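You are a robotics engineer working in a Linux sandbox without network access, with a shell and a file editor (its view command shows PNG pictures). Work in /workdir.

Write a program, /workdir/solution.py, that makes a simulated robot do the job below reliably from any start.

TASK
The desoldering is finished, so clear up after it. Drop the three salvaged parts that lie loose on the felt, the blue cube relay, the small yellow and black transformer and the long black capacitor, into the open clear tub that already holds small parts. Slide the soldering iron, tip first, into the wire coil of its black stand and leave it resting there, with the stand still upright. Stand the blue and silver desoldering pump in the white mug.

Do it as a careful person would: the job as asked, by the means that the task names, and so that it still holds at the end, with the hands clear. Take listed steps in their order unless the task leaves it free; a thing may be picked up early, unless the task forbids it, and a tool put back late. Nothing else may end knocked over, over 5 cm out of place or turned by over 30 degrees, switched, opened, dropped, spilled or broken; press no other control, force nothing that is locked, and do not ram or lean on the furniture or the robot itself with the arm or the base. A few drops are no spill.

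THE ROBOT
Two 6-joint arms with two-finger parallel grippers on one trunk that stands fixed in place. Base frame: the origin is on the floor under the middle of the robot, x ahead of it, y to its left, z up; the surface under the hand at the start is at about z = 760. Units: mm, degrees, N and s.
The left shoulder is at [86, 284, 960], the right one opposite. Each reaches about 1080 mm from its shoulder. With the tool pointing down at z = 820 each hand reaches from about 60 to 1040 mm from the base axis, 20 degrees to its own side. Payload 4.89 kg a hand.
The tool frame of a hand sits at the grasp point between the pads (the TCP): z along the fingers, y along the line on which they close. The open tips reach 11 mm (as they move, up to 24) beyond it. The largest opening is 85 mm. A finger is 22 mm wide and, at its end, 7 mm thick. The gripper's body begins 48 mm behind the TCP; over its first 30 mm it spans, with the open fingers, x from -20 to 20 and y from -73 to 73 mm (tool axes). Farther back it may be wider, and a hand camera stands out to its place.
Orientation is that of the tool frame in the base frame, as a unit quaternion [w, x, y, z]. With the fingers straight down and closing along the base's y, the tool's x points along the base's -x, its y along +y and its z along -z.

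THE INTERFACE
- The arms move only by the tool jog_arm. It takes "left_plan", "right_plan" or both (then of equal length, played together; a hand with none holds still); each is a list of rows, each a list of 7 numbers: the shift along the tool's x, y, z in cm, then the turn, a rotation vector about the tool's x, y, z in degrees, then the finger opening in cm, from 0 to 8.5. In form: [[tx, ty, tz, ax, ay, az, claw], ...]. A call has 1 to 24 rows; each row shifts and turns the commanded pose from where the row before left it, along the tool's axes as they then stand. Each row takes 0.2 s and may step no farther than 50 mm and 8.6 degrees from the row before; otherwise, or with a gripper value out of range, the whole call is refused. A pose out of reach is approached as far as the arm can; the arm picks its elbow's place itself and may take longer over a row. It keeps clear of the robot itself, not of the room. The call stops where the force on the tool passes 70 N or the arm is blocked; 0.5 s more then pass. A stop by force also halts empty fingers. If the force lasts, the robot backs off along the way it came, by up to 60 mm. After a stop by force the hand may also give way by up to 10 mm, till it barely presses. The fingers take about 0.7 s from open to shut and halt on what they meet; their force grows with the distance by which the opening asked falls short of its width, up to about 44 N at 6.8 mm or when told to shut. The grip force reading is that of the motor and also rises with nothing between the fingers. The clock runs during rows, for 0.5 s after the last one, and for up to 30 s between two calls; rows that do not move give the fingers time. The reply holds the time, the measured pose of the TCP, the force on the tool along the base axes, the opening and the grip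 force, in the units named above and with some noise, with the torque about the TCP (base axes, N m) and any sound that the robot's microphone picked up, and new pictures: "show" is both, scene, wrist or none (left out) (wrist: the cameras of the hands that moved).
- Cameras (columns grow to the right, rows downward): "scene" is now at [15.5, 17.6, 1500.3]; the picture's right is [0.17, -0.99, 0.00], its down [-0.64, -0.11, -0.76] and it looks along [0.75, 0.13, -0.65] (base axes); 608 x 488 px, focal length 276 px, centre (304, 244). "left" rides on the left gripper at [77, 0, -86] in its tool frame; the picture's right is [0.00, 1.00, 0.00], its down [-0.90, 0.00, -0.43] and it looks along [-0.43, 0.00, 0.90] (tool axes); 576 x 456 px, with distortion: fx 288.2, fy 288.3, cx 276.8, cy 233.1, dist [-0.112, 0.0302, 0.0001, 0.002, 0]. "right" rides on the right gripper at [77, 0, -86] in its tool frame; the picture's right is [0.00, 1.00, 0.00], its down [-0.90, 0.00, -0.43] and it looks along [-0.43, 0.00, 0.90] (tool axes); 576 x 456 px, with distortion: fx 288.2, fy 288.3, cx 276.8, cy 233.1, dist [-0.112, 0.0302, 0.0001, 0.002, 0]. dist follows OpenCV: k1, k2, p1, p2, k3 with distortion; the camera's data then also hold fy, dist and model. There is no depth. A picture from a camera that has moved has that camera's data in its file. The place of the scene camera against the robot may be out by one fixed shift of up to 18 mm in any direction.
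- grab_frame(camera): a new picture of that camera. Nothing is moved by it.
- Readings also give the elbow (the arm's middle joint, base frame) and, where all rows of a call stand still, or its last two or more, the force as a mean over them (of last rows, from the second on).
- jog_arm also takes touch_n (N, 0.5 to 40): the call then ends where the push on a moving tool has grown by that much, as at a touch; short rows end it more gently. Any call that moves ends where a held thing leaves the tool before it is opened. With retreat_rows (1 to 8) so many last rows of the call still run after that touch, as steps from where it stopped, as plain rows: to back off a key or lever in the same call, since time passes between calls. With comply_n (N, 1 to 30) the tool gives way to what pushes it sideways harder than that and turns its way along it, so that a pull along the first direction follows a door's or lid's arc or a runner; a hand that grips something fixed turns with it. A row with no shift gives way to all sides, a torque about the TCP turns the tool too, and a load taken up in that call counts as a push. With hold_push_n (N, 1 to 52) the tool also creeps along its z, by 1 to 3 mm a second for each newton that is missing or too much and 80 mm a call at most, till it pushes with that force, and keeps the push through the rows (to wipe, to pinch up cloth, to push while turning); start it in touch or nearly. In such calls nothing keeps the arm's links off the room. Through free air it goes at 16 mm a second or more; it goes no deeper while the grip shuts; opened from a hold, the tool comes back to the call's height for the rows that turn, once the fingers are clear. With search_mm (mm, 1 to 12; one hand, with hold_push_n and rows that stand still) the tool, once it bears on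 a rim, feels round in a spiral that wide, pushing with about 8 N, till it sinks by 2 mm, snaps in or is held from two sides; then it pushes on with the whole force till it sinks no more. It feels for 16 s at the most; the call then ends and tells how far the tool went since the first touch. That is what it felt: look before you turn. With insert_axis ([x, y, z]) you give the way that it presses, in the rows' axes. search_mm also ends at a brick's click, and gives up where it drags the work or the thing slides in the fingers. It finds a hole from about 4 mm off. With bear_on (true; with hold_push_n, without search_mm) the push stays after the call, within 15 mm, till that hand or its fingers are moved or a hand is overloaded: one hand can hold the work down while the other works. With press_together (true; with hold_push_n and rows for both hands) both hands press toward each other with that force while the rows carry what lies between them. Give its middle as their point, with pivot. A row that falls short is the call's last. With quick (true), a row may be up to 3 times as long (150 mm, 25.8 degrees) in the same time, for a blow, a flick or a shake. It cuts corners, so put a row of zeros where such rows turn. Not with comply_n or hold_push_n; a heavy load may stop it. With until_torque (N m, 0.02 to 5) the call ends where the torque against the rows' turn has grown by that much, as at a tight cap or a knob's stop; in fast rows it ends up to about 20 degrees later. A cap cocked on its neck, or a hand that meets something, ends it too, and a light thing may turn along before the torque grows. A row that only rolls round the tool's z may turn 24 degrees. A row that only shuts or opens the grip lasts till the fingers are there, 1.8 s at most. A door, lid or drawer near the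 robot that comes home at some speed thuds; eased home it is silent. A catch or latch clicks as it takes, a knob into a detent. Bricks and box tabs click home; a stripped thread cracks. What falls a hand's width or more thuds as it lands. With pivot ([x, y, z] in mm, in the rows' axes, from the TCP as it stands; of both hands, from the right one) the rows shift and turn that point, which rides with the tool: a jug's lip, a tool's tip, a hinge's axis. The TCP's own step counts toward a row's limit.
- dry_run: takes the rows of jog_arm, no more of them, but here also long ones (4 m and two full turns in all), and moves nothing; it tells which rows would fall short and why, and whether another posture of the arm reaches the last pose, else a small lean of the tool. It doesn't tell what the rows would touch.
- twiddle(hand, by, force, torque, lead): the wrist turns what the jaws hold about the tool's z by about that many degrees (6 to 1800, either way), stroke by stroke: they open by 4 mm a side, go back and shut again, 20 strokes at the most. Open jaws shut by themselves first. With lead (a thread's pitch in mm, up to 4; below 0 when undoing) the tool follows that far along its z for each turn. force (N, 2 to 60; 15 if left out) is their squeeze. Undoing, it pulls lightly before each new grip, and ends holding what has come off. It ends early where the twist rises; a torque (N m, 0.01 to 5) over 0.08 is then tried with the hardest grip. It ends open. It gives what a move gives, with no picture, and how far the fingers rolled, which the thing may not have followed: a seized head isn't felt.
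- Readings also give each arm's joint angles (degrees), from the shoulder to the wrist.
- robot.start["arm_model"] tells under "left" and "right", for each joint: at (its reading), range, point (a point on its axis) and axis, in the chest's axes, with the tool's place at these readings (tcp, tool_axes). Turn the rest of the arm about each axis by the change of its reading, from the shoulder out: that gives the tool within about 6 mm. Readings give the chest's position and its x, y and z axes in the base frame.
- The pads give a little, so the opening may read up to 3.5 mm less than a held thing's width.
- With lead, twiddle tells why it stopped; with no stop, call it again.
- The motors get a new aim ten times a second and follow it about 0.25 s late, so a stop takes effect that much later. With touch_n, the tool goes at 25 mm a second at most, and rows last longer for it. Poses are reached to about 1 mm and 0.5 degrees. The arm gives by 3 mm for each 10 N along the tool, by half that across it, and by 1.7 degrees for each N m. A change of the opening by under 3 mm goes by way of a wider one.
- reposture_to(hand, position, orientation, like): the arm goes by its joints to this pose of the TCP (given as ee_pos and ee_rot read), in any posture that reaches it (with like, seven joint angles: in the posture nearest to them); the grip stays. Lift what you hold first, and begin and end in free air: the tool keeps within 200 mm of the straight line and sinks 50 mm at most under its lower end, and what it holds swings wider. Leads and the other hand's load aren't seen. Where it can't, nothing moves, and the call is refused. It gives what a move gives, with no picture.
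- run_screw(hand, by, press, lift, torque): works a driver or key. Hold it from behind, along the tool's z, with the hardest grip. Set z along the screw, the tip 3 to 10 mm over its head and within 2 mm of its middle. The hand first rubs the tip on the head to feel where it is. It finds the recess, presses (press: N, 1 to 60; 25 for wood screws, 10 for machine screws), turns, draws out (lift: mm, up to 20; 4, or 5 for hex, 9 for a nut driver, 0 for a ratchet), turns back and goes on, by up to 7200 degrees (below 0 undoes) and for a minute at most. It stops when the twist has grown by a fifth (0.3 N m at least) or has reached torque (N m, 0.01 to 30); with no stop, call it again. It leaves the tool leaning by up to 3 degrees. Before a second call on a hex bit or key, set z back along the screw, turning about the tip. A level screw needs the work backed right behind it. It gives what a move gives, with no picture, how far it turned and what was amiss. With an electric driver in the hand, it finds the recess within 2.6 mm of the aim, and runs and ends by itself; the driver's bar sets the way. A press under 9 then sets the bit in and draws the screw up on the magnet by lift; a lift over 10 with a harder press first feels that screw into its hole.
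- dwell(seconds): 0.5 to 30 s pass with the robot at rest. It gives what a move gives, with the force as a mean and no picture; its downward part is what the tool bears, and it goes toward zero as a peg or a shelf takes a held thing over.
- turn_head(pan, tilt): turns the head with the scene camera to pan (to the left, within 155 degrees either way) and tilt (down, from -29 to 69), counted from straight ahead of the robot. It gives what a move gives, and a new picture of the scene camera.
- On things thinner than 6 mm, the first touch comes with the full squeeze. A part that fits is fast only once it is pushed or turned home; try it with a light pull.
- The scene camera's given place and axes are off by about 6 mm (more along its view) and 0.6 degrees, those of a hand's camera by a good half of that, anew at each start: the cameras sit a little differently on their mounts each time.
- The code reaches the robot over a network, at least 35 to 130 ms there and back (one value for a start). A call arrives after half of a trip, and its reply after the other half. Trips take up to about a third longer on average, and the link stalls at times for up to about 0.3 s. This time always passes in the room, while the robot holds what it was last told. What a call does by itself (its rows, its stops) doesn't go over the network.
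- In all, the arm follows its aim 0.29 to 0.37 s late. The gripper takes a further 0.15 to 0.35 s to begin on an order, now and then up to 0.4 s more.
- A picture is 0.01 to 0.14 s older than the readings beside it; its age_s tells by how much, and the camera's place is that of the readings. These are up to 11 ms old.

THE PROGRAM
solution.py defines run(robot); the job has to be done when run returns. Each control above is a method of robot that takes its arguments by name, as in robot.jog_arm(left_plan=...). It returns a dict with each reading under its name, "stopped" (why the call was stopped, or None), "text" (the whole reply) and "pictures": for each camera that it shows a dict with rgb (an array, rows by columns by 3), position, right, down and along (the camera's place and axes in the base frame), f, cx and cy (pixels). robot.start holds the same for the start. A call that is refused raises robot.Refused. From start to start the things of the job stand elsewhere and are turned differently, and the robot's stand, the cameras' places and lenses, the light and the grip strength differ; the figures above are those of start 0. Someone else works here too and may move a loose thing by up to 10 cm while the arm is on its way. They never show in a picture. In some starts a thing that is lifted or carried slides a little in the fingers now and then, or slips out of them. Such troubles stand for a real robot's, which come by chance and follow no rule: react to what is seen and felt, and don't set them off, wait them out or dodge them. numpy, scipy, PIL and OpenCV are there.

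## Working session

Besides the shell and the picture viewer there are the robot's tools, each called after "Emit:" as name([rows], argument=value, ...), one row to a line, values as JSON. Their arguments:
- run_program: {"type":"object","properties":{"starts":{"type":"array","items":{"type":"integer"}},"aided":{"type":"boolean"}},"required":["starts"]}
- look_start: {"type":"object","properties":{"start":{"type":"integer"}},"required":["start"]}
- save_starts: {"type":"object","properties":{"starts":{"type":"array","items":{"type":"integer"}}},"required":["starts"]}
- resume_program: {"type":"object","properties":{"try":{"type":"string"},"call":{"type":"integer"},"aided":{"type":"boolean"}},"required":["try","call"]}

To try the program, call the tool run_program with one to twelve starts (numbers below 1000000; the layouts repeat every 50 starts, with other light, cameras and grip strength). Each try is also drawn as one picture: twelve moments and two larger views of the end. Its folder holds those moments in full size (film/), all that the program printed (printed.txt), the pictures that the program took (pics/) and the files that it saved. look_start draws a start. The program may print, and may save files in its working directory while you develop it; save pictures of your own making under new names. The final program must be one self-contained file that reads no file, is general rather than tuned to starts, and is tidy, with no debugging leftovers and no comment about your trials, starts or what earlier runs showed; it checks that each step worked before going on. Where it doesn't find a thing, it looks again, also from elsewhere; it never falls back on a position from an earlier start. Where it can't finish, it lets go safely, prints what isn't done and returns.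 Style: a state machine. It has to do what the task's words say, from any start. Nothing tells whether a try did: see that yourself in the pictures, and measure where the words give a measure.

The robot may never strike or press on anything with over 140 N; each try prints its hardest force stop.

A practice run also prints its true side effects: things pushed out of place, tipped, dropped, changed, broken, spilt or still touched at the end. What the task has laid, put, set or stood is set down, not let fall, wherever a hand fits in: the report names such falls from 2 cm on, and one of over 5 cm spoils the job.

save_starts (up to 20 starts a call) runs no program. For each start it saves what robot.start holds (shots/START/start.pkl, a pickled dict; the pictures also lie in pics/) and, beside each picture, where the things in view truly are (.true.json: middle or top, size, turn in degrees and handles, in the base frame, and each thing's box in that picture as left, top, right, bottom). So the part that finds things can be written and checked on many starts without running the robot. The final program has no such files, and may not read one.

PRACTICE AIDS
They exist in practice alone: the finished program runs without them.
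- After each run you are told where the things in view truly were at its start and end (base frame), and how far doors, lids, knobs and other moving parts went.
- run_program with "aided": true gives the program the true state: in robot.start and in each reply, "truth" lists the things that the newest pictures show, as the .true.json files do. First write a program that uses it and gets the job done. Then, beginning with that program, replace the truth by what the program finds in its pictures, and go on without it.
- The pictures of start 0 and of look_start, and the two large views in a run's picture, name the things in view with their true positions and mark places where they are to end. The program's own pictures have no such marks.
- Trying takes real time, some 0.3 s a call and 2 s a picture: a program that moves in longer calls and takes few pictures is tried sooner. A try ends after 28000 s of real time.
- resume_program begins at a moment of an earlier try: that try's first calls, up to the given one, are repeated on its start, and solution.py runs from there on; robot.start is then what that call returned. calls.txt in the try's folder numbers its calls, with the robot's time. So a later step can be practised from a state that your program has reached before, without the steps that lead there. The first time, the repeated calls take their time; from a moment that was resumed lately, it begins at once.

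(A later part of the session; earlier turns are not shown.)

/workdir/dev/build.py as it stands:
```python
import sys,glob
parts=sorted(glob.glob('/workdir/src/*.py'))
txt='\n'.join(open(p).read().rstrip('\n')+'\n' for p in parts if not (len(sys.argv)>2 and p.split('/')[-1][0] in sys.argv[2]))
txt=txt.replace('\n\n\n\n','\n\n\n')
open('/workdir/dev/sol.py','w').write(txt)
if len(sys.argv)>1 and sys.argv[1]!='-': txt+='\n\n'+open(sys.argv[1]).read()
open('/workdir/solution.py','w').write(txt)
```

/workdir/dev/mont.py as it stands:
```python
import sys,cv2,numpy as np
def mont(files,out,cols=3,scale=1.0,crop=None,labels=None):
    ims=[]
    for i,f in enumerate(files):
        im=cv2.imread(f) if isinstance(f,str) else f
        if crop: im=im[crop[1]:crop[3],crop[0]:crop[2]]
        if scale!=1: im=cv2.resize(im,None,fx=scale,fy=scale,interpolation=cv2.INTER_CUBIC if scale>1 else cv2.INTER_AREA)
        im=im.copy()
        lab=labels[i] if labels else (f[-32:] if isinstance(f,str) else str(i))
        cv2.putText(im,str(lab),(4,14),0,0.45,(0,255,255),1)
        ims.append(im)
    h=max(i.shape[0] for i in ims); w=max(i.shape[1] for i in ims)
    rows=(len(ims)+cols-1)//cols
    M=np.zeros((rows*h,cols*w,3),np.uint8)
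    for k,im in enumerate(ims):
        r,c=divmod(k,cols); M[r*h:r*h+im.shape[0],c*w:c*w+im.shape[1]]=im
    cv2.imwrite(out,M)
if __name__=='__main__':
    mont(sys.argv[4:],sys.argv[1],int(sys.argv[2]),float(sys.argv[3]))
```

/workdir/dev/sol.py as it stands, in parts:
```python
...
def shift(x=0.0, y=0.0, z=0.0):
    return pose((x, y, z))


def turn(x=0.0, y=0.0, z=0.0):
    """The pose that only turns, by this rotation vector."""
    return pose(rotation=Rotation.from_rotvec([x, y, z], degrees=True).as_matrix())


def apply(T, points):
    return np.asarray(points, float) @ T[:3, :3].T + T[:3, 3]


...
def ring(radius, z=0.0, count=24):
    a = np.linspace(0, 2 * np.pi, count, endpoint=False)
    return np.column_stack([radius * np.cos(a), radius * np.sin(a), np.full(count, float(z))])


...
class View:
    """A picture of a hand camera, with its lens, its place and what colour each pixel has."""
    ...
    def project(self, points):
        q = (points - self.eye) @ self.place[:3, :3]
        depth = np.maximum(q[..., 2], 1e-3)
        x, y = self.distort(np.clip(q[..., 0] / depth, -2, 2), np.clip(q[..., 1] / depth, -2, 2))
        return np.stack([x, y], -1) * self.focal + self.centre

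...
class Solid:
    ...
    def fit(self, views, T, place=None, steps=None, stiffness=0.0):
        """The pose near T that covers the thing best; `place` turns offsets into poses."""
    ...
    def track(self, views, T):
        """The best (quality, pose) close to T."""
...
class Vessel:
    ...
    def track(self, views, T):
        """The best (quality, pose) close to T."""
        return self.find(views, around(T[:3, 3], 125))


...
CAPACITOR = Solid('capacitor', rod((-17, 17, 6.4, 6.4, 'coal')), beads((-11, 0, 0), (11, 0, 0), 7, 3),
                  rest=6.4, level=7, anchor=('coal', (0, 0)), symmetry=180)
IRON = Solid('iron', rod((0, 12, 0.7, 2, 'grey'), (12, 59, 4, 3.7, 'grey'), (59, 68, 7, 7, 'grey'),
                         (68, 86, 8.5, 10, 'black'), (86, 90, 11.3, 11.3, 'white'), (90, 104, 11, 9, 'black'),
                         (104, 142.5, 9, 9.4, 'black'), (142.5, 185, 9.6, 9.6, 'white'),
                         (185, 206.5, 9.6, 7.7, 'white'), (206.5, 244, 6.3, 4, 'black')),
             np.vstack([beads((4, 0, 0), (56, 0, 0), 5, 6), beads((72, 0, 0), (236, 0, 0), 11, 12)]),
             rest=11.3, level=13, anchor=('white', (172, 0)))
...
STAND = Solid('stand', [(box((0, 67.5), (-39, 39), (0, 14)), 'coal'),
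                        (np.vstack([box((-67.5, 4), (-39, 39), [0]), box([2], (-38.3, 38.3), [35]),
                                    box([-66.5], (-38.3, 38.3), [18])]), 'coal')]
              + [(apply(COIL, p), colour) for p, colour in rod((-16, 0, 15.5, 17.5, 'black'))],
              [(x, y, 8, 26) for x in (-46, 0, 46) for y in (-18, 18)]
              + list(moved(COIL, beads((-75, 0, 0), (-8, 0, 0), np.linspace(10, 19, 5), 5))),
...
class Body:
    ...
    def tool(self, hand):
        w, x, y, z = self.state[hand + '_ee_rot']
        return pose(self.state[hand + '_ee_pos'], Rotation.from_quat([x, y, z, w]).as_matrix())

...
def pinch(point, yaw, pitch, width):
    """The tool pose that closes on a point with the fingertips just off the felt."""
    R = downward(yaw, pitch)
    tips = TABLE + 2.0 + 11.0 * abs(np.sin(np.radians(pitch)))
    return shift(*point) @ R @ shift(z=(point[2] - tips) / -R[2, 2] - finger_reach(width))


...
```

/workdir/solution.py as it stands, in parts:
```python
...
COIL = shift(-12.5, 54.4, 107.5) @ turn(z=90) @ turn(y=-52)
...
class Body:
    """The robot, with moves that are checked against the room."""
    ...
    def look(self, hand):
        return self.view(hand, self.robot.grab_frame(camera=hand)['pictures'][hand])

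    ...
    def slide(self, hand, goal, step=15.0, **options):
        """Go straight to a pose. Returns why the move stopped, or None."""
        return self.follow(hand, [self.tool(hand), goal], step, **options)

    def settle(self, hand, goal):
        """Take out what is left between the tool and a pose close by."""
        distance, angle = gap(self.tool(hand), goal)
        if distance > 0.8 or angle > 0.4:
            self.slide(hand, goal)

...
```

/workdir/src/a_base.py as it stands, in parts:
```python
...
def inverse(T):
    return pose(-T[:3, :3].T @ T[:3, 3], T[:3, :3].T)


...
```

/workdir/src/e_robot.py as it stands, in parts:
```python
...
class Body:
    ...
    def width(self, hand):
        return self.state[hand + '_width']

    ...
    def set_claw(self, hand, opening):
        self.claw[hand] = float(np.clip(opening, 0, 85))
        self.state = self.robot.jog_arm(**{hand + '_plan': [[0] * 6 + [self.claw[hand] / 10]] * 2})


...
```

```bash
cd /workdir/dev && cat > lg.py <<'E'
from sol import *
import pickle,sys,glob; from mont import mont
np.set_printoptions(precision=1,suppress=True,linewidth=200)
def load(run):
    d=pickle.load(open(glob.glob(f'/workdir/runs/{run}*/log.pkl')[0],'rb')); L=d['log']
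    class Vs:
        def __getitem__(s,i):
            l=L[i]; return View(l['pic'],l['hand'],l['tool'],l['opening'],d['mounts'][l['hand']])
    return L,Vs(),d
def draw(v,items=(),zoom=2,centre=None,size=(300,240),gamma=0.8):
    im=(255*(v.rgb[...,::-1]/255.)**gamma).astype(np.uint8); im=cv2.resize(im,None,fx=zoom,fy=zoom,interpolation=cv2.INTER_CUBIC)
    for m,T in items:
        ps=[p for p,_ in m.pieces] if isinstance(m,Solid) else [ring(m.radius,m.height,48)]
        for p in ps: cv2.polylines(im,[cv2.convexHull((((v.project(apply(T,p))+.5)*zoom-.5)*16).round().astype(np.int32))],True,(0,255,0),1,cv2.LINE_AA,4)
    if centre is not None:
        u=(v.project(np.array(centre,float))+.5)*zoom; im=cv2.getRectSubPix(im,(int(size[0]*zoom),int(size[1]*zoom)),(float(u[0]),float(u[1])))
    return im
def idx(L): return [(i,l['call'],l['tag'],l['chore'],l['hand']) for i,l in enumerate(L)]
E
python - <<'E'
from lg import *
L,V,d=load('005'); print(idx(L)[-12:])
vs=[V[-2],V[-1]]; tool=L[-1]['tool']
S=STAND.fit(vs,shift(737.9,13.8,760)@turn(z=-117.2)); T=tool@L[-1]['hold']
ims=[draw(v,[(STAND,S),(IRON,T)],2,T[:3,3],(340,300)) for v in vs]
k=[i for i,l in enumerate(L) if l['chore']=='capacitor' and l['tag'] in('approach','grasp')]
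for i in k:
    v=V[i]; q,C=CAPACITOR.track([v],shift(520,220,766.4)); a=draw(v,[(CAPACITOR,C)],3,C[:3,3],(75,100)); 
    v.rgb=np.dstack([(v.colours[c]*255).astype(np.uint8) for c in ('felt','coal','blue')]); ims.append(np.hstack([a,draw(v,[],3,C[:3,3],(75,100))]))
mont(ims[:2],'../view/a.png',2); mont(ims[2:],'../view/b.png',3)
E
```

```text
[(23, 74, 'approach', 'capacitor', 'left'), (24, 77, 'grasp', 'capacitor', 'left'), (25, 79, 'grasp', 'capacitor', 'left'), (26, 84, 'align', 'capacitor', 'left'), (27, 90, 'verify', 'capacitor', 'left'), (28, 91, 'verify', 'capacitor', 'right'), (29, 95, 'approach', 'iron', 'right'), (30, 98, 'grasp', 'iron', 'right'), (31, 100, 'grasp', 'iron', 'right'), (32, 106, 'align', 'iron', 'left'), (33, 107, 'align', 'iron', 'left'), (34, 108, 'align', 'iron', 'right')]
```

View /workdir/view/a.png

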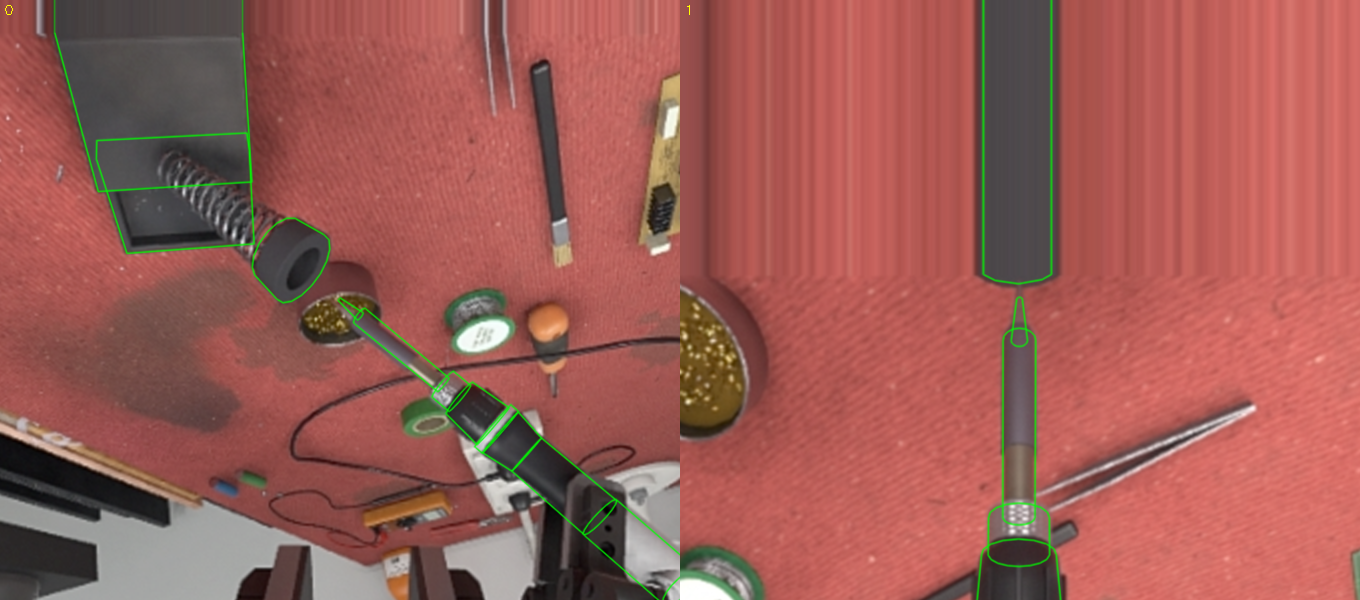

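View /workdir/view/b.png

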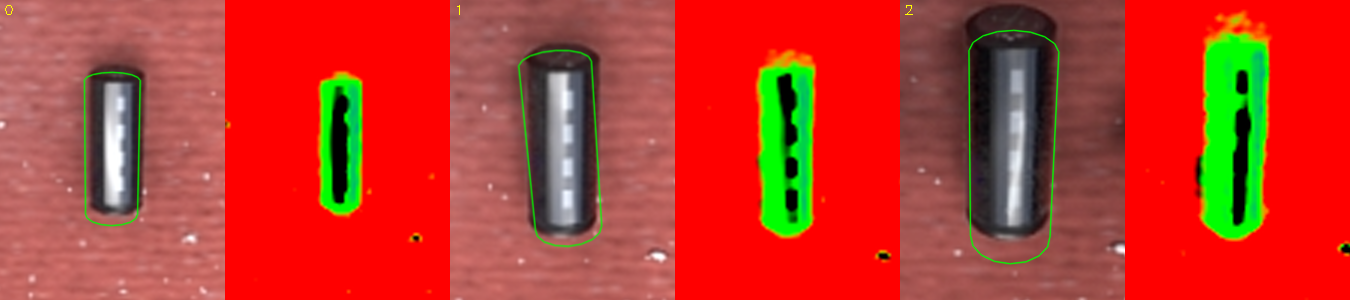

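```bash
cd /workdir && cat > dev/x1.py <<'E'
import pickle
np.set_printoptions(precision=1,suppress=True,linewidth=200)
def run(robot):
    b=Body.__new__(Body); b.robot=robot; b.state=robot.start; b.claw=dict(left=23,right=0)
    d=pickle.load(open('/workdir/runs/005_start0/log.pkl','rb')); b.mounts=d['mounts']
    C=shift(737.3,13.9,760)@turn(z=-116.7)@COIL; R=C[:3,:3]
    T0=b.tool('right'); f=open('trace.txt','w'); ims=[]
    def rep(tag):
        s=robot.dwell(seconds=0.6); b.state=s
        print(tag,(b.tool('right')[:3,3]-T0[:3,3])@R,'F',np.array(s['right_contact_force'])@R,file=f)
    rep('now'); ims.append(b.look('left').rgb)
    for dy,dz in ((0,0),(0,1.2),(0,-1.2),(1.2,0),(-1.2,0),(0,2.4),(0,-2.4),(2.4,0),(-2.4,0)):
        b.slide('right',shift(*R@(6,dy,dz))@T0); b.settle('right',shift(*R@(6,dy,dz))@T0); rep(f'back {dy} {dz}')
        st=b.slide('right',shift(*R@(-26,dy,dz))@T0,2,touch_n=3.5); rep('  in '+str(bool(st)))
        ims.append(b.look('left').rgb)
        b.slide('right',shift(*R@(6,dy,dz))@T0)
E
python dev/build.py dev/x1.py; sed -i 's/^def run(robot):\n    Job(robot).run()//' solution.py
```

```text
(no output)
```

Emit:
resume_program(try="005_start0", call=111)

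```text
start 0: the program ran to its end; ended at 316 s after 61 calls; force stops 0; side effects: iron is still touched; picture: runs/006_start0/film.png
truly, at the start (base frame, mm): small yellow transformer middle [620.0, 230.0, 768.0], turned -90.0 degrees; clear parts tub middle [710.0, 212.0, 788.0], turned -28.0 degrees; blue relay middle [558.0, 350.0, 767.0], turned 83.0 degrees; long black capacitor middle [520.0, 220.0, 766.0], turned -90.0 degrees; soldering iron middle [612.0, -232.0, 771.0], turned 0.0 degrees; iron stand coil top [746.0, 23.0, 803.0], turned -117.0 degrees; blue desoldering pump middle [579.0, 121.0, 770.0], turned -1.0 degrees; mug middle [926.0, 190.0, 807.0], turned -136.0 degrees; soldering iron stand middle [749.0, 8.0, 818.0], turned -117.0 degrees; black speaker cabinet middle [661.0, 577.0, 945.0], turned -90.0 degrees; rosin lump middle [618.0, 350.0, 764.0], turned -90.0 degrees; desoldering pump release button middle [574.0, 121.0, 784.0], slid to -0.0 (shut 0.0, open 3.0); desoldering pump plunger middle [615.0, 120.0, 774.0], slid to 45.0 (shut 0.0, open 48.0); soldering iron heat dial middle [669.0, -232.0, 780.0], turned to 150.0 degrees (shut 0.0, open 250.0); brass wool middle [765.0, -150.0, 781.0], slid to -0.0 (shut 0.0, open 14.0); brass wool tip cleaner middle [765.0, -150.0, 775.0], turned -90.0 degrees
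truly, at the end (base frame, mm): clear parts tub middle [710.0, 212.0, 788.0], turned -28.0 degrees; soldering iron middle [822.0, -17.0, 915.0], turned -28.0 degrees; iron stand coil top [741.0, 28.0, 803.0], turned -116.0 degrees; blue desoldering pump middle [579.0, 121.0, 770.0], turned -1.0 degrees; mug middle [926.0, 190.0, 807.0], turned -136.0 degrees; soldering iron stand middle [744.0, 13.0, 818.0], turned -116.0 degrees; soldering iron heat dial middle [846.0, -31.0, 966.0], turned to 150.0 degrees (shut 0.0, open 250.0); tweezers leg middle [902.0, 13.0, 764.0], turned to -0.0 degrees (shut 0.0, open 5.0); steel tweezers middle [908.0, 5.0, 764.0], turned -90.0 degrees; brass wool middle [765.0, -150.0, 781.0], slid to -0.0 (shut 0.0, open 14.0); brass wool tip cleaner middle [765.0, -150.0, 775.0], turned -90.0 degrees; black flux brush middle [931.0, -122.0, 764.0], turned -87.0 degrees; solder slug middle [654.0, 56.0, 761.0], turned -10.0 degrees; solder slug middle [630.0, 55.0, 761.0], turned -2.0 degrees; solder wire reel middle [852.0, -263.0, 774.0], turned -110.0 degrees; desoldering pump plunger middle [615.0, 120.0, 774.0], slid to 45.0 (shut 0.0, open 48.0)
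truly, parts that move: desoldering pump release button slides from 0 (shut) to 3 (open) mm: -0 at the start, -0 to -0 on the way, -0 at the end; desoldering pump plunger slides from 0 (shut) to 48 (open) mm: 45 at the start, 45 to 45 on the way, 45 at the end; soldering iron heat dial turns from 0 (shut) to 250 (open) degrees: 150 at the start, 150 to 150 on the way, 150 at the end; brass wool slides from 0 (shut) to 14 (open) mm: -0 at the start, -0 to -0 on the way, -0 at the end; tweezers leg turns from 0 (shut) to 5 (open) degrees: -0 at the start, -0 to -0 on the way, -0 at the end; left bench drawer slides from 0 (shut) to 320 (open) mm: 92 at the start, 92 to 92 on the way, 92 at the end
```

```bash
cd /workdir && cat runs/006_start0/trace.txt; cd dev; python -c "
from mont import mont; import glob
f=sorted(glob.glob('../runs/006_start0/pics/*left.png'))[-10:]
mont(f,'../view/a.png',5,2,(200,10,350,170))"
```

```text
now [ 0.  -0.1 -0.3] F [-0.3 -0.7  0.2]
back 0 0 [ 6.5 -0.  -0.2] F [-1.5  0.4 -1.3]
  in True [-0.4  0.2  0.2] F [-0.2  0.4 -0.8]
back 0 1.2 [5.8 0.1 0.7] F [-1.2 -0.5 -0.7]
  in True [-1.6 -0.   1.3] F [-0.5  0.4  0.1]
back 0 -1.2 [ 6.  -0.4 -0.8] F [-0.2  0.6 -0.5]
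  in True [-1.9 -0.  -1.2] F [-0.2 -0.4 -0.2]
back 1.2 0 [ 6.6  1.1 -0.3] F [-0.8  0.3 -0.7]
  in True [-2.   0.8  1.4] F [-1.   0.  -1.1]
back -1.2 0 [ 5.8 -0.7  0.1] F [-1.1 -0.9 -0.3]
  in True [-3.2 -1.5 -0.8] F [-0.7  0.4 -0.3]
back 0 2.4 [ 6.3 -0.9  3.3] F [ 0.2  0.8 -0.4]
  in True [-3.7 -0.2  2.7] F [-0.4  0.8 -0.6]
back 0 -2.4 [ 6.4 -0.1 -2.2] F [ 2.2 -0.4  1.8]
  in True [ 6.4  0.  -2.4] F [-0.7 -0.6  0.4]
back 2.4 0 [ 5.8  2.  -0.3] F [-0.4 -1.7  0.2]
  in True [-4.1  2.9  0.5] F [-0.7 -1.8 -1.1]
back -2.4 0 [ 6.6 -2.2 -0.8] F [-0.8 -0.7 -0.9]
  in True [ 5.9 -2.7 -0.8] F [-0.9 -0.3 -0.6]
```

View /workdir/view/a.png

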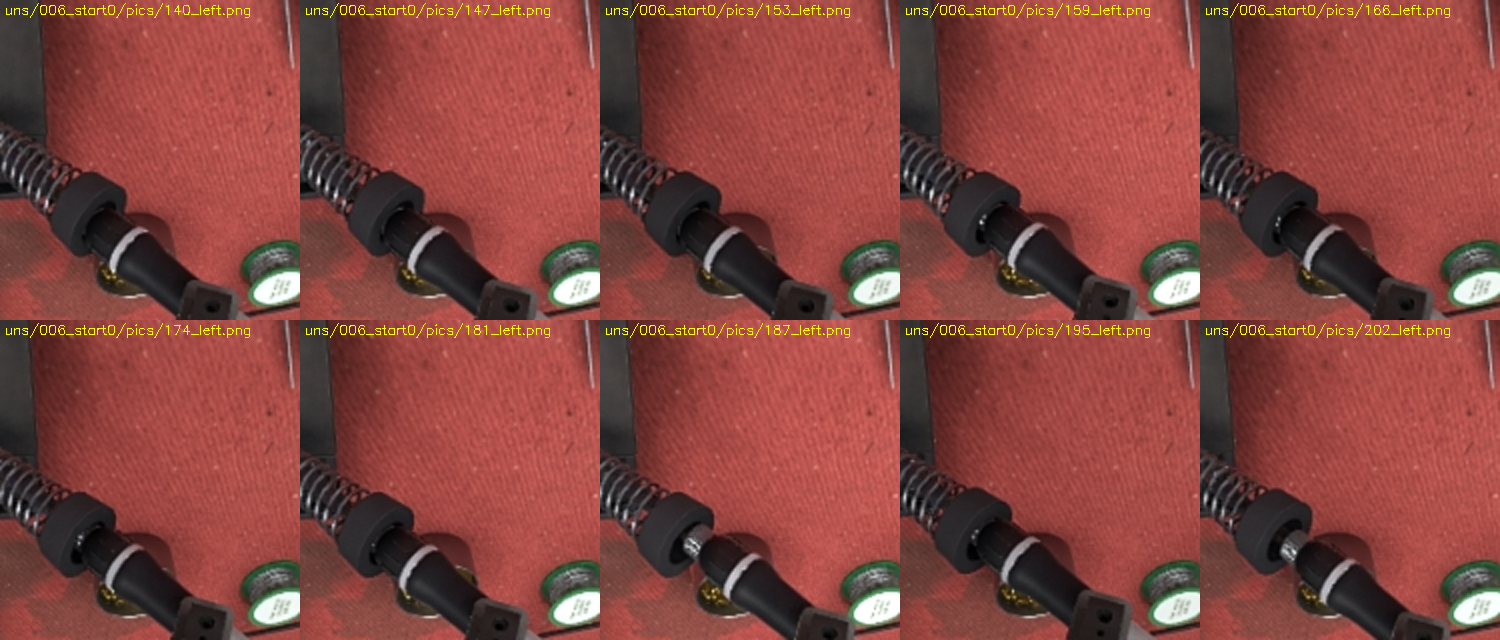

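```bash
cd /workdir && cat > dev/x1.py <<'E'
import pickle
np.set_printoptions(precision=1,suppress=True,linewidth=200)
def run(robot):
    b=Body.__new__(Body); b.robot=robot; b.state=robot.start; b.claw=dict(left=23,right=0)
    d=pickle.load(open('/workdir/runs/005_start0/log.pkl','rb')); b.mounts=d['mounts']
    C=shift(737.3,13.9,760)@turn(z=-116.7)@COIL; R=C[:3,:3]
    f=open('trace.txt','w')
    def rep(tag):
        r=robot.grab_frame(camera='left'); t={t['name']:t for t in r['truth']}
        print(tag,b.width('right'),apply(inverse(C),t['soldering iron']['centre']),t['soldering iron'],t['soldering iron stand']['centre'],file=f)
    rep('now')
    for w in (19,22,30,45):
        b.set_claw('right',w); rep(w)
    b.slide('right',b.tool('right')@shift(z=-70)); rep('away')
    robot.dwell(seconds=10); rep('later')
E
python dev/build.py dev/x1.py
```

```text
(no output)
```

Emit:
resume_program(try="005_start0", call=111, aided=true)

```text
start 0: the program ran to its end; ended at 270 s after 13 calls; force stops 0; side effects: none; picture: runs/007_start0/film.png
truly, at the start (base frame, mm): small yellow transformer middle [620.0, 230.0, 768.0], turned -90.0 degrees; clear parts tub middle [710.0, 212.0, 788.0], turned -28.0 degrees; blue relay middle [558.0, 350.0, 767.0], turned 83.0 degrees; long black capacitor middle [520.0, 220.0, 766.0], turned -90.0 degrees; soldering iron middle [612.0, -232.0, 771.0], turned 0.0 degrees; iron stand coil top [746.0, 23.0, 803.0], turned -117.0 degrees; blue desoldering pump middle [579.0, 121.0, 770.0], turned -1.0 degrees; mug middle [926.0, 190.0, 807.0], turned -136.0 degrees; soldering iron stand middle [749.0, 8.0, 818.0], turned -117.0 degrees; black speaker cabinet middle [661.0, 577.0, 945.0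], turned -90.0 degrees; rosin lump middle [618.0, 350.0, 764.0], turned -90.0 degrees; desoldering pump release button middle [574.0, 121.0, 784.0], slid to -0.0 (shut 0.0, open 3.0); desoldering pump plunger middle [615.0, 120.0, 774.0], slid to 45.0 (shut 0.0, open 48.0); soldering iron heat dial middle [669.0, -232.0, 780.0], turned to 150.0 degrees (shut 0.0, open 250.0); brass wool middle [765.0, -150.0, 781.0], slid to -0.0 (shut 0.0, open 14.0); brass wool tip cleaner middle [765.0, -150.0, 775.0], turned -90.0 degrees
truly, at the end (base frame, mm): clear parts tub middle [710.0, 212.0, 788.0], turned -28.0 degrees; soldering iron middle [823.0, -16.0, 906.0], turned -27.0 degrees; iron stand coil top [746.0, 23.0, 803.0], turned -117.0 degrees; blue desoldering pump middle [579.0, 121.0, 770.0], turned -1.0 degrees; mug middle [926.0, 190.0, 807.0], turned -136.0 degrees; soldering iron stand middle [749.0, 8.0, 818.0], turned -117.0 degrees; soldering iron heat dial middle [850.0, -32.0, 955.0], turned to 150.0 degrees (shut 0.0, open 250.0); tweezers leg middle [902.0, 13.0, 764.0], turned to -0.0 degrees (shut 0.0, open 5.0); steel tweezers middle [908.0, 5.0, 764.0], turned -90.0 degrees; solder slug middle [718.0, 85.0, 761.0], turned -70.0 degrees; brass wool middle [765.0, -150.0, 781.0], slid to -0.0 (shut 0.0, open 14.0); brass wool tip cleaner middle [765.0, -150.0, 775.0], turned -90.0 degrees; solder slug middle [654.0, 56.0, 761.0], turned -10.0 degrees; solder slug middle [630.0, 55.0, 761.0], turned -2.0 degrees; black flux brush middle [931.0, -122.0, 764.0], turned -87.0 degrees; desoldering pump plunger middle [615.0, 120.0, 774.0], slid to 45.0 (shut 0.0, open 48.0)
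truly, parts that move: desoldering pump release button slides from 0 (shut) to 3 (open) mm: -0 at the start, -0 to -0 on the way, -0 at the end; desoldering pump plunger slides from 0 (shut) to 48 (open) mm: 45 at the start, 45 to 45 on the way, 45 at the end; soldering iron heat dial turns from 0 (shut) to 250 (open) degrees: 150 at the start, 150 to 150 on the way, 150 at the end; brass wool slides from 0 (shut) to 14 (open) mm: -0 at the start, -0 to -0 on the way, -0 at the end; tweezers leg turns from 0 (shut) to 5 (open) degrees: -0 at the start, -0 to -0 on the way, -0 at the end
```

```bash
cd /workdir && cat runs/007_start0/trace.txt | cut -c1-260; cd dev; python -c "
from mont import mont; import glob
f=sorted(glob.glob('../runs/007_start0/pics/*left.png'))[-7:]
mont(f,'../view/a.png',4,2,(170,10,370,200))"
```

```text
now 18.3 [53.2  0.2  2.6] {'name': 'soldering iron', 'centre': [819.0, -13.0, 911.0], 'size': [246.0, 22.0, 22.0], 'yaw': -28.0, 'tilt': 52, 'foot_top_z': [808.0, 1014.0]} [749.0, 8.0, 818.0]
19 19.3 [52.8 -0.3 -5.1] {'name': 'soldering iron', 'centre': [824.0, -16.0, 906.0], 'size': [246.0, 22.0, 22.0], 'yaw': -27.0, 'tilt': 48, 'foot_top_z': [808.0, 1005.0]} [749.0, 8.0, 818.0]
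22 22.2 [52.3 -0.7 -4.3] {'name': 'soldering iron', 'centre': [823.0, -16.0, 906.0], 'size': [246.0, 22.0, 22.0], 'yaw': -27.0, 'tilt': 48, 'foot_top_z': [807.0, 1005.0]} [749.0, 8.0, 818.0]
30 30.2 [52.3 -0.7 -4.3] {'name': 'soldering iron', 'centre': [823.0, -16.0, 906.0], 'size': [246.0, 22.0, 22.0], 'yaw': -27.0, 'tilt': 48, 'foot_top_z': [807.0, 1005.0]} [749.0, 8.0, 818.0]
45 45.1 [52.3 -0.7 -4.3] {'name': 'soldering iron', 'centre': [823.0, -16.0, 906.0], 'size': [246.0, 22.0, 22.0], 'yaw': -27.0, 'tilt': 48, 'foot_top_z': [807.0, 1005.0]} [749.0, 8.0, 818.0]
away 45.1 [52.3 -0.7 -4.3] {'name': 'soldering iron', 'centre': [823.0, -16.0, 906.0], 'size': [246.0, 22.0, 22.0], 'yaw': -27.0, 'tilt': 48, 'foot_top_z': [807.0, 1005.0]} [749.0, 8.0, 818.0]
later 45.1 [52.3 -0.7 -4.3] {'name': 'soldering iron', 'centre': [823.0, -16.0, 906.0], 'size': [246.0, 22.0, 22.0], 'yaw': -27.0, 'tilt': 48, 'foot_top_z': [807.0, 1005.0]} [749.0, 8.0, 818.0]
```

View /workdir/view/a.png

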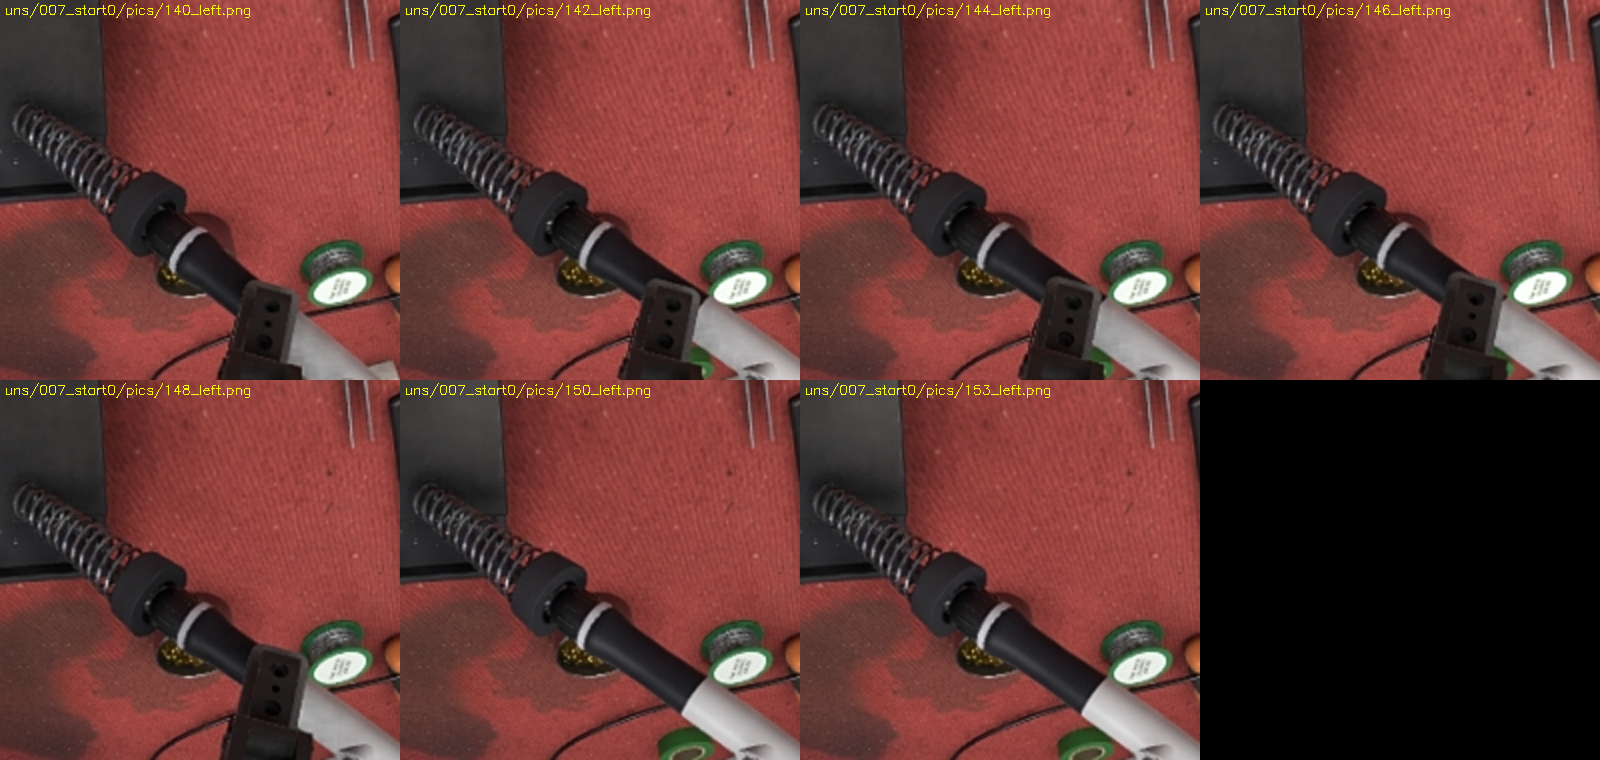

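```bash
cd /workdir && cat > dev/x1.py <<'E'
import pickle
np.set_printoptions(precision=1,suppress=True,linewidth=200)
def run(robot):
    b=Body.__new__(Body); b.robot=robot; b.state=robot.start; b.claw=dict(left=23,right=44)
    f=open('trace.txt','w')
    T=shift(492,-231.3,771)@turn(z=0.2)
    b.slide('right',shift(z=40)@b.tool('right'))
    b.slide('right',shift(z=30)@pinch(apply(T,(60,0,0)),180,0,18))
    for s in (40,50,54,58,62,66,70,74,80,104,112,122,132,155):
        G=shift(z=2)@pinch(apply(T,(s,0,0)),180,0,18); b.slide('right',G); b.settle('right',G)
        b.set_claw('right',0); print('pad from',s-11,'to',s+11,'width',b.width('right'),file=f); b.set_claw('right',34)
    b.slide('right',shift(z=60)@G)
E
python dev/build.py dev/x1.py
```

```text
(no output)
```

Emit:
resume_program(try="005_start0", call=100)

```text
start 0: the program ran to its end; ended at 304 s after 57 calls; force stops 0; side effects: none; picture: runs/008_start0/film.png
truly, at the start (base frame, mm): small yellow transformer middle [620.0, 230.0, 768.0], turned -90.0 degrees; clear parts tub middle [710.0, 212.0, 788.0], turned -28.0 degrees; blue relay middle [558.0, 350.0, 767.0], turned 83.0 degrees; long black capacitor middle [520.0, 220.0, 766.0], turned -90.0 degrees; soldering iron middle [612.0, -232.0, 771.0], turned 0.0 degrees; iron stand coil top [746.0, 23.0, 803.0], turned -117.0 degrees; blue desoldering pump middle [579.0, 121.0, 770.0], turned -1.0 degrees; mug middle [926.0, 190.0, 807.0], turned -136.0 degrees; soldering iron stand middle [749.0, 8.0, 818.0], turned -117.0 degrees; black speaker cabinet middle [661.0, 577.0, 945.0], turned -90.0 degrees; rosin lump middle [618.0, 350.0, 764.0], turned -90.0 degrees; desoldering pump release button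 middle [574.0, 121.0, 784.0], slid to -0.0 (shut 0.0, open 3.0); desoldering pump plunger middle [615.0, 120.0, 774.0], slid to 45.0 (shut 0.0, open 48.0); soldering iron heat dial middle [669.0, -232.0, 780.0], turned to 150.0 degrees (shut 0.0, open 250.0); brass wool middle [765.0, -150.0, 781.0], slid to -0.0 (shut 0.0, open 14.0); brass wool tip cleaner middle [765.0, -150.0, 775.0], turned -90.0 degrees
truly, at the end (base frame, mm): small yellow transformer middle [707.0, 203.0, 771.0], turned -52.0 degrees; clear parts tub middle [710.0, 212.0, 788.0], turned -28.0 degrees; blue relay middle [698.0, 191.0, 771.0], turned 127.0 degrees; long black capacitor middle [729.0, 224.0, 777.0], turned 99.0 degrees; soldering iron middle [612.0, -231.0, 771.0], turned 0.0 degrees; iron stand coil top [746.0, 23.0, 803.0], turned -117.0 degrees; blue desoldering pump middle [579.0, 121.0, 770.0], turned -1.0 degrees; mug middle [926.0, 190.0, 807.0], turned -136.0 degrees; soldering iron stand middle [749.0, 8.0, 818.0], turned -117.0 degrees; soldering iron heat dial middle [670.0, -231.0, 780.0], turned to 150.0 degrees (shut 0.0, open 250.0); brass wool middle [765.0, -150.0, 781.0], slid to -0.0 (shut 0.0, open 14.0); brass wool tip cleaner middle [765.0, -150.0, 775.0], turned -90.0 degrees; soldering iron cord middle [805.0, -355.0, 774.0]; solder wire reel middle [852.0, -263.0, 774.0], turned -110.0 degrees; insulating tape middle [780.0, -400.0, 769.0], turned -90.0 degrees; penlight battery middle [540.0, -420.0, 767.0], turned -82.0 degrees
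truly, parts that move: desoldering pump release button slides from 0 (shut) to 3 (open) mm: -0 at the start, -0 to -0 on the way, -0 at the end; desoldering pump plunger slides from 0 (shut) to 48 (open) mm: 45 at the start, 45 to 45 on the way, 45 at the end; soldering iron heat dial turns from 0 (shut) to 250 (open) degrees: 150 at the start, 150 to 150 on the way, 150 at the end; brass wool slides from 0 (shut) to 14 (open) mm: -0 at the start, -0 to -0 on the way, -0 at the end; tweezers leg turns from 0 (shut) to 5 (open) degrees: -0 at the start, -0 to -0 on the way, -0 at the end; left bench drawer slides from 0 (shut) to 320 (open) mm: 92 at the start, 92 to 92 on the way, 92 at the end
```

```bash
cd /workdir && cat runs/008_start0/trace.txt | cut -c1-260
```

```text
pad from 29 to 51 width 8.0
pad from 39 to 61 width 13.2
pad from 43 to 65 width 13.1
pad from 47 to 69 width 19.5
pad from 51 to 73 width 19.6
pad from 55 to 77 width 19.6
pad from 59 to 81 width 19.4
pad from 63 to 85 width 19.7
pad from 69 to 91 width 21.9
pad from 93 to 115 width 21.9
pad from 101 to 123 width 18.4
pad from 111 to 133 width 18.5
pad from 121 to 143 width 18.4
pad from 144 to 166 width 18.2
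```

```bash
cd /workdir && cat > dev/x1.py <<'E'
import pickle
np.set_printoptions(precision=2,suppress=True,linewidth=200)
def run(robot):
    b=Body.__new__(Body); b.robot=robot; b.state=robot.start; b.claw=dict(left=23,right=0)
    d=pickle.load(open('/workdir/runs/005_start0/log.pkl','rb')); b.mounts=d['mounts']
    C=shift(737.3,13.9,760)@turn(z=-116.7)@COIL; R=C[:3,:3]
    T0=b.tool('right'); f=open('trace.txt','w'); ims=[]
    b.slide('right',shift(*R@(4,0,0))@T0)
    for dz in (0,-1,-2,-3,-4,-5,-6,-7,-8,-4,-1,0,1,2,3,4,5,6,0):
        b.slide('right',shift(*R@(4,0,dz))@T0); b.state=robot.dwell(seconds=0.6)
        v=b.look('left'); ims.append((v.rgb,(b.tool('right')[:3,3]-T0[:3,3])@R,np.array(b.state['right_contact_force'])@R,v.project(apply(C,[(-8,0,0),(-8,0,1),(24,0,0),(24,0,1)]))))
    pickle.dump(ims,open('ims.pkl','wb'))
E
python dev/build.py dev/x1.py
```

```text
(no output)
```

Emit:
resume_program(try="005_start0", call=111)

```text
start 0: the program ran to its end; ended at 298 s after 58 calls; force stops 0; side effects: iron is still touched; picture: runs/009_start0/film.png
truly, at the start (base frame, mm): small yellow transformer middle [620.0, 230.0, 768.0], turned -90.0 degrees; clear parts tub middle [710.0, 212.0, 788.0], turned -28.0 degrees; blue relay middle [558.0, 350.0, 767.0], turned 83.0 degrees; long black capacitor middle [520.0, 220.0, 766.0], turned -90.0 degrees; soldering iron middle [612.0, -232.0, 771.0], turned 0.0 degrees; iron stand coil top [746.0, 23.0, 803.0], turned -117.0 degrees; blue desoldering pump middle [579.0, 121.0, 770.0], turned -1.0 degrees; mug middle [926.0, 190.0, 807.0], turned -136.0 degrees; soldering iron stand middle [749.0, 8.0, 818.0], turned -117.0 degrees; black speaker cabinet middle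 [661.0, 577.0, 945.0], turned -90.0 degrees; rosin lump middle [618.0, 350.0, 764.0], turned -90.0 degrees; desoldering pump release button middle [574.0, 121.0, 784.0], slid to -0.0 (shut 0.0, open 3.0); desoldering pump plunger middle [615.0, 120.0, 774.0], slid to 45.0 (shut 0.0, open 48.0); soldering iron heat dial middle [669.0, -232.0, 780.0], turned to 150.0 degrees (shut 0.0, open 250.0); brass wool middle [765.0, -150.0, 781.0], slid to -0.0 (shut 0.0, open 14.0); brass wool tip cleaner middle [765.0, -150.0, 775.0], turned -90.0 degrees
truly, at the end (base frame, mm): clear parts tub middle [710.0, 212.0, 788.0], turned -28.0 degrees; soldering iron middle [821.0, -15.0, 915.0], turned -28.0 degrees; iron stand coil top [742.0, 26.0, 803.0], turned -116.0 degrees; blue desoldering pump middle [579.0, 121.0, 770.0], turned -1.0 degrees; mug middle [926.0, 190.0, 807.0], turned -136.0 degrees; soldering iron stand middle [746.0, 11.0, 818.0], turned -116.0 degrees; soldering iron heat dial middle [845.0, -28.0, 966.0], turned to 150.0 degrees (shut 0.0, open 250.0); tweezers leg middle [902.0, 13.0, 764.0], turned to -0.0 degrees (shut 0.0, open 5.0); steel tweezers middle [908.0, 5.0, 764.0], turned -90.0 degrees; brass wool middle [765.0, -150.0, 781.0], slid to -0.0 (shut 0.0, open 14.0); brass wool tip cleaner middle [765.0, -150.0, 775.0], turned -90.0 degrees; solder slug middle [718.0, 85.0, 761.0], turned -70.0 degrees; black flux brush middle [931.0, -122.0, 764.0], turned -87.0 degrees; solder slug middle [654.0, 56.0, 761.0], turned -10.0 degrees; solder slug middle [630.0, 55.0, 761.0], turned -2.0 degrees; solder wire reel middle [852.0, -263.0, 774.0], turned -110.0 degrees
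truly, parts that move: desoldering pump release button slides from 0 (shut) to 3 (open) mm: -0 at the start, -0 to -0 on the way, -0 at the end; desoldering pump plunger slides from 0 (shut) to 48 (open) mm: 45 at the start, 45 to 45 on the way, 45 at the end; soldering iron heat dial turns from 0 (shut) to 250 (open) degrees: 150 at the start, 150 to 150 on the way, 150 at the end; brass wool slides from 0 (shut) to 14 (open) mm: -0 at the start, -0 to -0 on the way, -0 at the end; tweezers leg turns from 0 (shut) to 5 (open) degrees: -0 at the start, -0 to -0 on the way, -0 at the end
```

```bash
cd /workdir/dev && python - <<'E'
from lg import *
D=pickle.load(open('../runs/009_start0/ims.pkl','rb'))
def track(a,b,u,r,d):
    A=cv2.getRectSubPix(a[...,0].astype(np.float32),(2*r,2*r),tuple(map(float,u)))
    ts=np.arange(-10,10,.05); e=[]
    for t in ts:
        B=cv2.getRectSubPix(b[...,0].astype(np.float32),(2*r,2*r),tuple(map(float,u+t*d))); e.append(np.abs(A-B).mean())
    return ts[np.argmin(e)]
P=D[0][3]
for im,p,F,_ in D:
    print(p,'F',F,'collar %.2f iron %.2f'%(track(D[0][0],im,P[0]+12*(P[1]-P[0]),10,P[1]-P[0]),track(D[0][0],im,P[2],13,P[3]-P[2])))
E
```

```text
[ 4.1  0.1 -0. ] F [ 0.2 -0.4  0.3] collar 0.00 iron 0.00
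[ 3.3  0.3 -0.7] F [-0.7  0.1 -0.5] collar 0.05 iron -0.10
[ 3.6 -0.2 -1.8] F [-0.3  0.5  0.1] collar 0.30 iron -1.75
[ 4.5 -0.4 -3.1] F [-0.8  0.7 -0.4] collar 0.20 iron -3.55
[ 4.1  0.1 -4.7] F [-1.2 -0.3 -1.4] collar 0.00 iron -4.70
[ 4.1  0.1 -4.7] F [-0.3 -0.1 -0.7] collar 0.00 iron -4.70
[ 3.7  0.7 -5.5] F [-0.3 -0.5  1.2] collar -0.30 iron -4.90
[ 3.8 -0.5 -6.8] F [-1.2 -0.   1.5] collar -1.05 iron -6.30
[ 4.5 -0.4 -8.1] F [-0.9 -0.3  2.3] collar -2.30 iron -8.10
[ 3.5  1.2 -4.8] F [-0.9 -0.1 -0.1] collar -1.40 iron -5.45
[ 4.  -0.1 -0.5] F [-0.3 -0.6 -0.9] collar -1.10 iron -0.70
[ 4.4 -0.2 -0.6] F [-0.3  0.1 -0.9] collar -0.90 iron -1.10
[ 3.8 -0.2  1.5] F [-1.  -0.4 -2.1] collar 0.50 iron 1.65
[4.2 0.7 1.8] F [-0.6 -0.3 -0.5] collar 1.00 iron 1.60
[ 4.5 -0.5  3.7] F [-0.6 -0.9 -0.7] collar 4.35 iron 3.45
[ 3.9 -0.   3.7] F [-0.9 -0.8 -2.3] collar 3.55 iron 4.20
[ 3.9 -0.4  4.2] F [-0.6  0.6 -1. ] collar 4.85 iron 4.65
[4.  0.5 6.6] F [-0.4 -0.4 -1. ] collar 7.05 iron 6.60
[ 4.5 -0.8  0.3] F [-1.1  0.4 -0.2] collar 3.25 iron 0.15
```

```bash
cd /workdir && cat > dev/x1.py <<'E'
import pickle
np.set_printoptions(precision=2,suppress=True,linewidth=200)
def run(robot):
    b=Body.__new__(Body); b.robot=robot; b.state=robot.start; b.claw=dict(left=23,right=0)
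    d=pickle.load(open('/workdir/runs/005_start0/log.pkl','rb')); b.mounts=d['mounts']
    C=shift(737.3,13.9,760)@turn(z=-116.7)@COIL; R=C[:3,:3]
    T0=b.tool('right'); f=open('trace.txt','w'); ims=[]
    print('believed',inverse(C)@T0@d['log'][-1]['hold'],file=f)
    rel=lambda:(b.tool('right')[:3,3]-T0[:3,3])@R
    for dy,dz in ((0,-2.5),(0,-2.5),(.7,-2.5),(-.7,-2.5),(0,-3.2),(0,-1.8),(.7,-1.8),(-.7,-1.8),(.7,-3.2),(-.7,-3.2),(1.4,-2.3),(-1.4,-2.3)):
        b.slide('right',shift(*R@(3,dy,dz))@T0); p=rel()
        if not ims: ims.append([b.look('left'),b.look('right')])
        st=b.slide('right',shift(*R@(-7,dy,dz))@T0,0.7,touch_n=1.8)
        print(dy,dz,p,'->',rel(),np.array(b.state['right_contact_force'])@R,bool(st),file=f)
        if not st:
            st=b.slide('right',shift(*R@(-26,0,0))@b.tool('right'),1.5,touch_n=3); print('deep',rel(),np.array(b.state['right_contact_force'])@R,bool(st),file=f); break
    ims.append([b.look('left'),b.look('right')])
    pickle.dump([[(v.rgb,v.tool) for v in p] for p in ims],open('ims.pkl','wb'))
E
python dev/build.py dev/x1.py
```

```text
(no output)
```

Emit:
resume_program(try="005_start0", call=111)

```text
start 0: the program ran to its end; ended at 292 s after 28 calls; force stops 0; side effects: iron is still touched; picture: runs/010_start0/film.png
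truly, at the start (base frame, mm): small yellow transformer middle [620.0, 230.0, 768.0], turned -90.0 degrees; clear parts tub middle [710.0, 212.0, 788.0], turned -28.0 degrees; blue relay middle [558.0, 350.0, 767.0], turned 83.0 degrees; long black capacitor middle [520.0, 220.0, 766.0], turned -90.0 degrees; soldering iron middle [612.0, -232.0, 771.0], turned 0.0 degrees; iron stand coil top [746.0, 23.0, 803.0], turned -117.0 degrees; blue desoldering pump middle [579.0, 121.0, 770.0], turned -1.0 degrees; mug middle [926.0, 190.0, 807.0], turned -136.0 degrees; soldering iron stand middle [749.0, 8.0, 818.0], turned -117.0 degrees; black speaker cabinet middle [661.0, 577.0, 945.0], turned -90.0 degrees; rosin lump middle [618.0, 350.0, 764.0], turned -90.0 degrees; desoldering pump release button middle [574.0, 121.0, 784.0], slid to -0.0 (shut 0.0, open 3.0); desoldering pump plunger middle [615.0, 120.0, 774.0], slid to 45.0 (shut 0.0, open 48.0); soldering iron heat dial middle [669.0, -232.0, 780.0], turned to 150.0 degrees (shut 0.0, open 250.0); brass wool middle [765.0, -150.0, 781.0], slid to -0.0 (shut 0.0, open 14.0); brass wool tip cleaner middle [765.0, -150.0, 775.0], turned -90.0 degrees
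truly, at the end (base frame, mm): clear parts tub middle [710.0, 212.0, 788.0], turned -28.0 degrees; soldering iron middle [820.0, -15.0, 909.0], turned -28.0 degrees; iron stand coil top [744.0, 24.0, 803.0], turned -117.0 degrees; blue desoldering pump middle [579.0, 121.0, 770.0], turned -1.0 degrees; mug middle [926.0, 190.0, 807.0], turned -136.0 degrees; soldering iron stand middle [748.0, 9.0, 818.0], turned -117.0 degrees; soldering iron heat dial middle [844.0, -28.0, 960.0], turned to 150.0 degrees (shut 0.0, open 250.0); tweezers leg middle [902.0, 13.0, 764.0], turned to -0.0 degrees (shut 0.0, open 5.0); steel tweezers middle [908.0, 5.0, 764.0], turned -90.0 degrees; brass wool middle [765.0, -150.0, 781.0], slid to -0.0 (shut 0.0, open 14.0); brass wool tip cleaner middle [765.0, -150.0, 775.0], turned -90.0 degrees; solder slug middle [718.0, 85.0, 761.0], turned -70.0 degrees; black flux brush middle [931.0, -122.0, 764.0], turned -87.0 degrees; solder slug middle [654.0, 56.0, 761.0], turned -10.0 degrees; solder slug middle [630.0, 55.0, 761.0], turned -2.0 degrees; solder wire reel middle [852.0, -263.0, 774.0], turned -110.0 degrees
truly, parts that move: desoldering pump release button slides from 0 (shut) to 3 (open) mm: -0 at the start, -0 to -0 on the way, -0 at the end; desoldering pump plunger slides from 0 (shut) to 48 (open) mm: 45 at the start, 45 to 45 on the way, 45 at the end; soldering iron heat dial turns from 0 (shut) to 250 (open) degrees: 150 at the start, 150 to 150 on the way, 150 at the end; brass wool slides from 0 (shut) to 14 (open) mm: -0 at the start, -0 to -0 on the way, -0 at the end; tweezers leg turns from 0 (shut) to 5 (open) degrees: -0 at the start, -0 to -0 on the way, -0 at the end
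```

```bash
cd /workdir/dev && cat ../runs/010_start0/trace.txt; python - <<'E'
from lg import *
D=pickle.load(open('../runs/010_start0/ims.pkl','rb'))
mont([p[0][0][10:210,170:370,::-1] for p in D]+[p[1][0][0:200,180:380,::-1] for p in D],'../view/a.png',4,2)
E
```

```text
believed [[  1.     0.01  -0.01 -69.11]
 [ -0.01   1.    -0.     2.18]
 [  0.01   0.     1.     1.4 ]
 [  0.     0.     0.     1.  ]]
0 -2.5 [ 3.59 -0.71 -2.48] -> [-0.54  0.32 -2.07] [-0.14 -0.85  0.34] True
0 -2.5 [ 3.6  -0.17 -2.98] -> [-0.25 -0.31 -1.95] [ 1.01 -0.09  1.3 ] True
0.7 -2.5 [ 2.65  0.46 -2.75] -> [-0.61  1.12 -2.46] [ 0.2   0.36 -0.75] True
-0.7 -2.5 [ 2.41 -0.75 -3.57] -> [-0.41 -1.43 -2.08] [ 1.31  0.05 -0.22] True
0 -3.2 [ 2.12  0.23 -2.88] -> [-0.84  0.14 -2.98] [ 0.46 -0.13 -0.43] True
0 -1.8 [ 2.52  0.63 -2.74] -> [-0.82 -0.31 -1.55] [ 0.11 -0.18 -0.31] True
0.7 -1.8 [ 3.32  0.77 -2.46] -> [-0.7   0.72 -2.36] [ 1.16  0.72 -0.34] True
-0.7 -1.8 [ 2.7  -0.22 -2.15] -> [-0.7  -1.25 -1.06] [1.76 0.18 0.35] True
0.7 -3.2 [ 2.54  0.46 -3.41] -> [-0.99  1.17 -3.44] [-0.35 -0.49  0.12] True
-0.7 -3.2 [ 2.59 -0.53 -3.15] -> [-0.71 -0.49 -2.99] [-0.95 -0.18 -0.57] True
1.4 -2.3 [ 2.11  0.99 -2.54] -> [-1.02  1.52 -2.1 ] [ 0.54 -1.03 -0.37] True
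-1.4 -2.3 [ 2.21 -0.98 -2.02] -> [-0.88 -1.16 -2.28] [0.85 0.85 0.21] True
```

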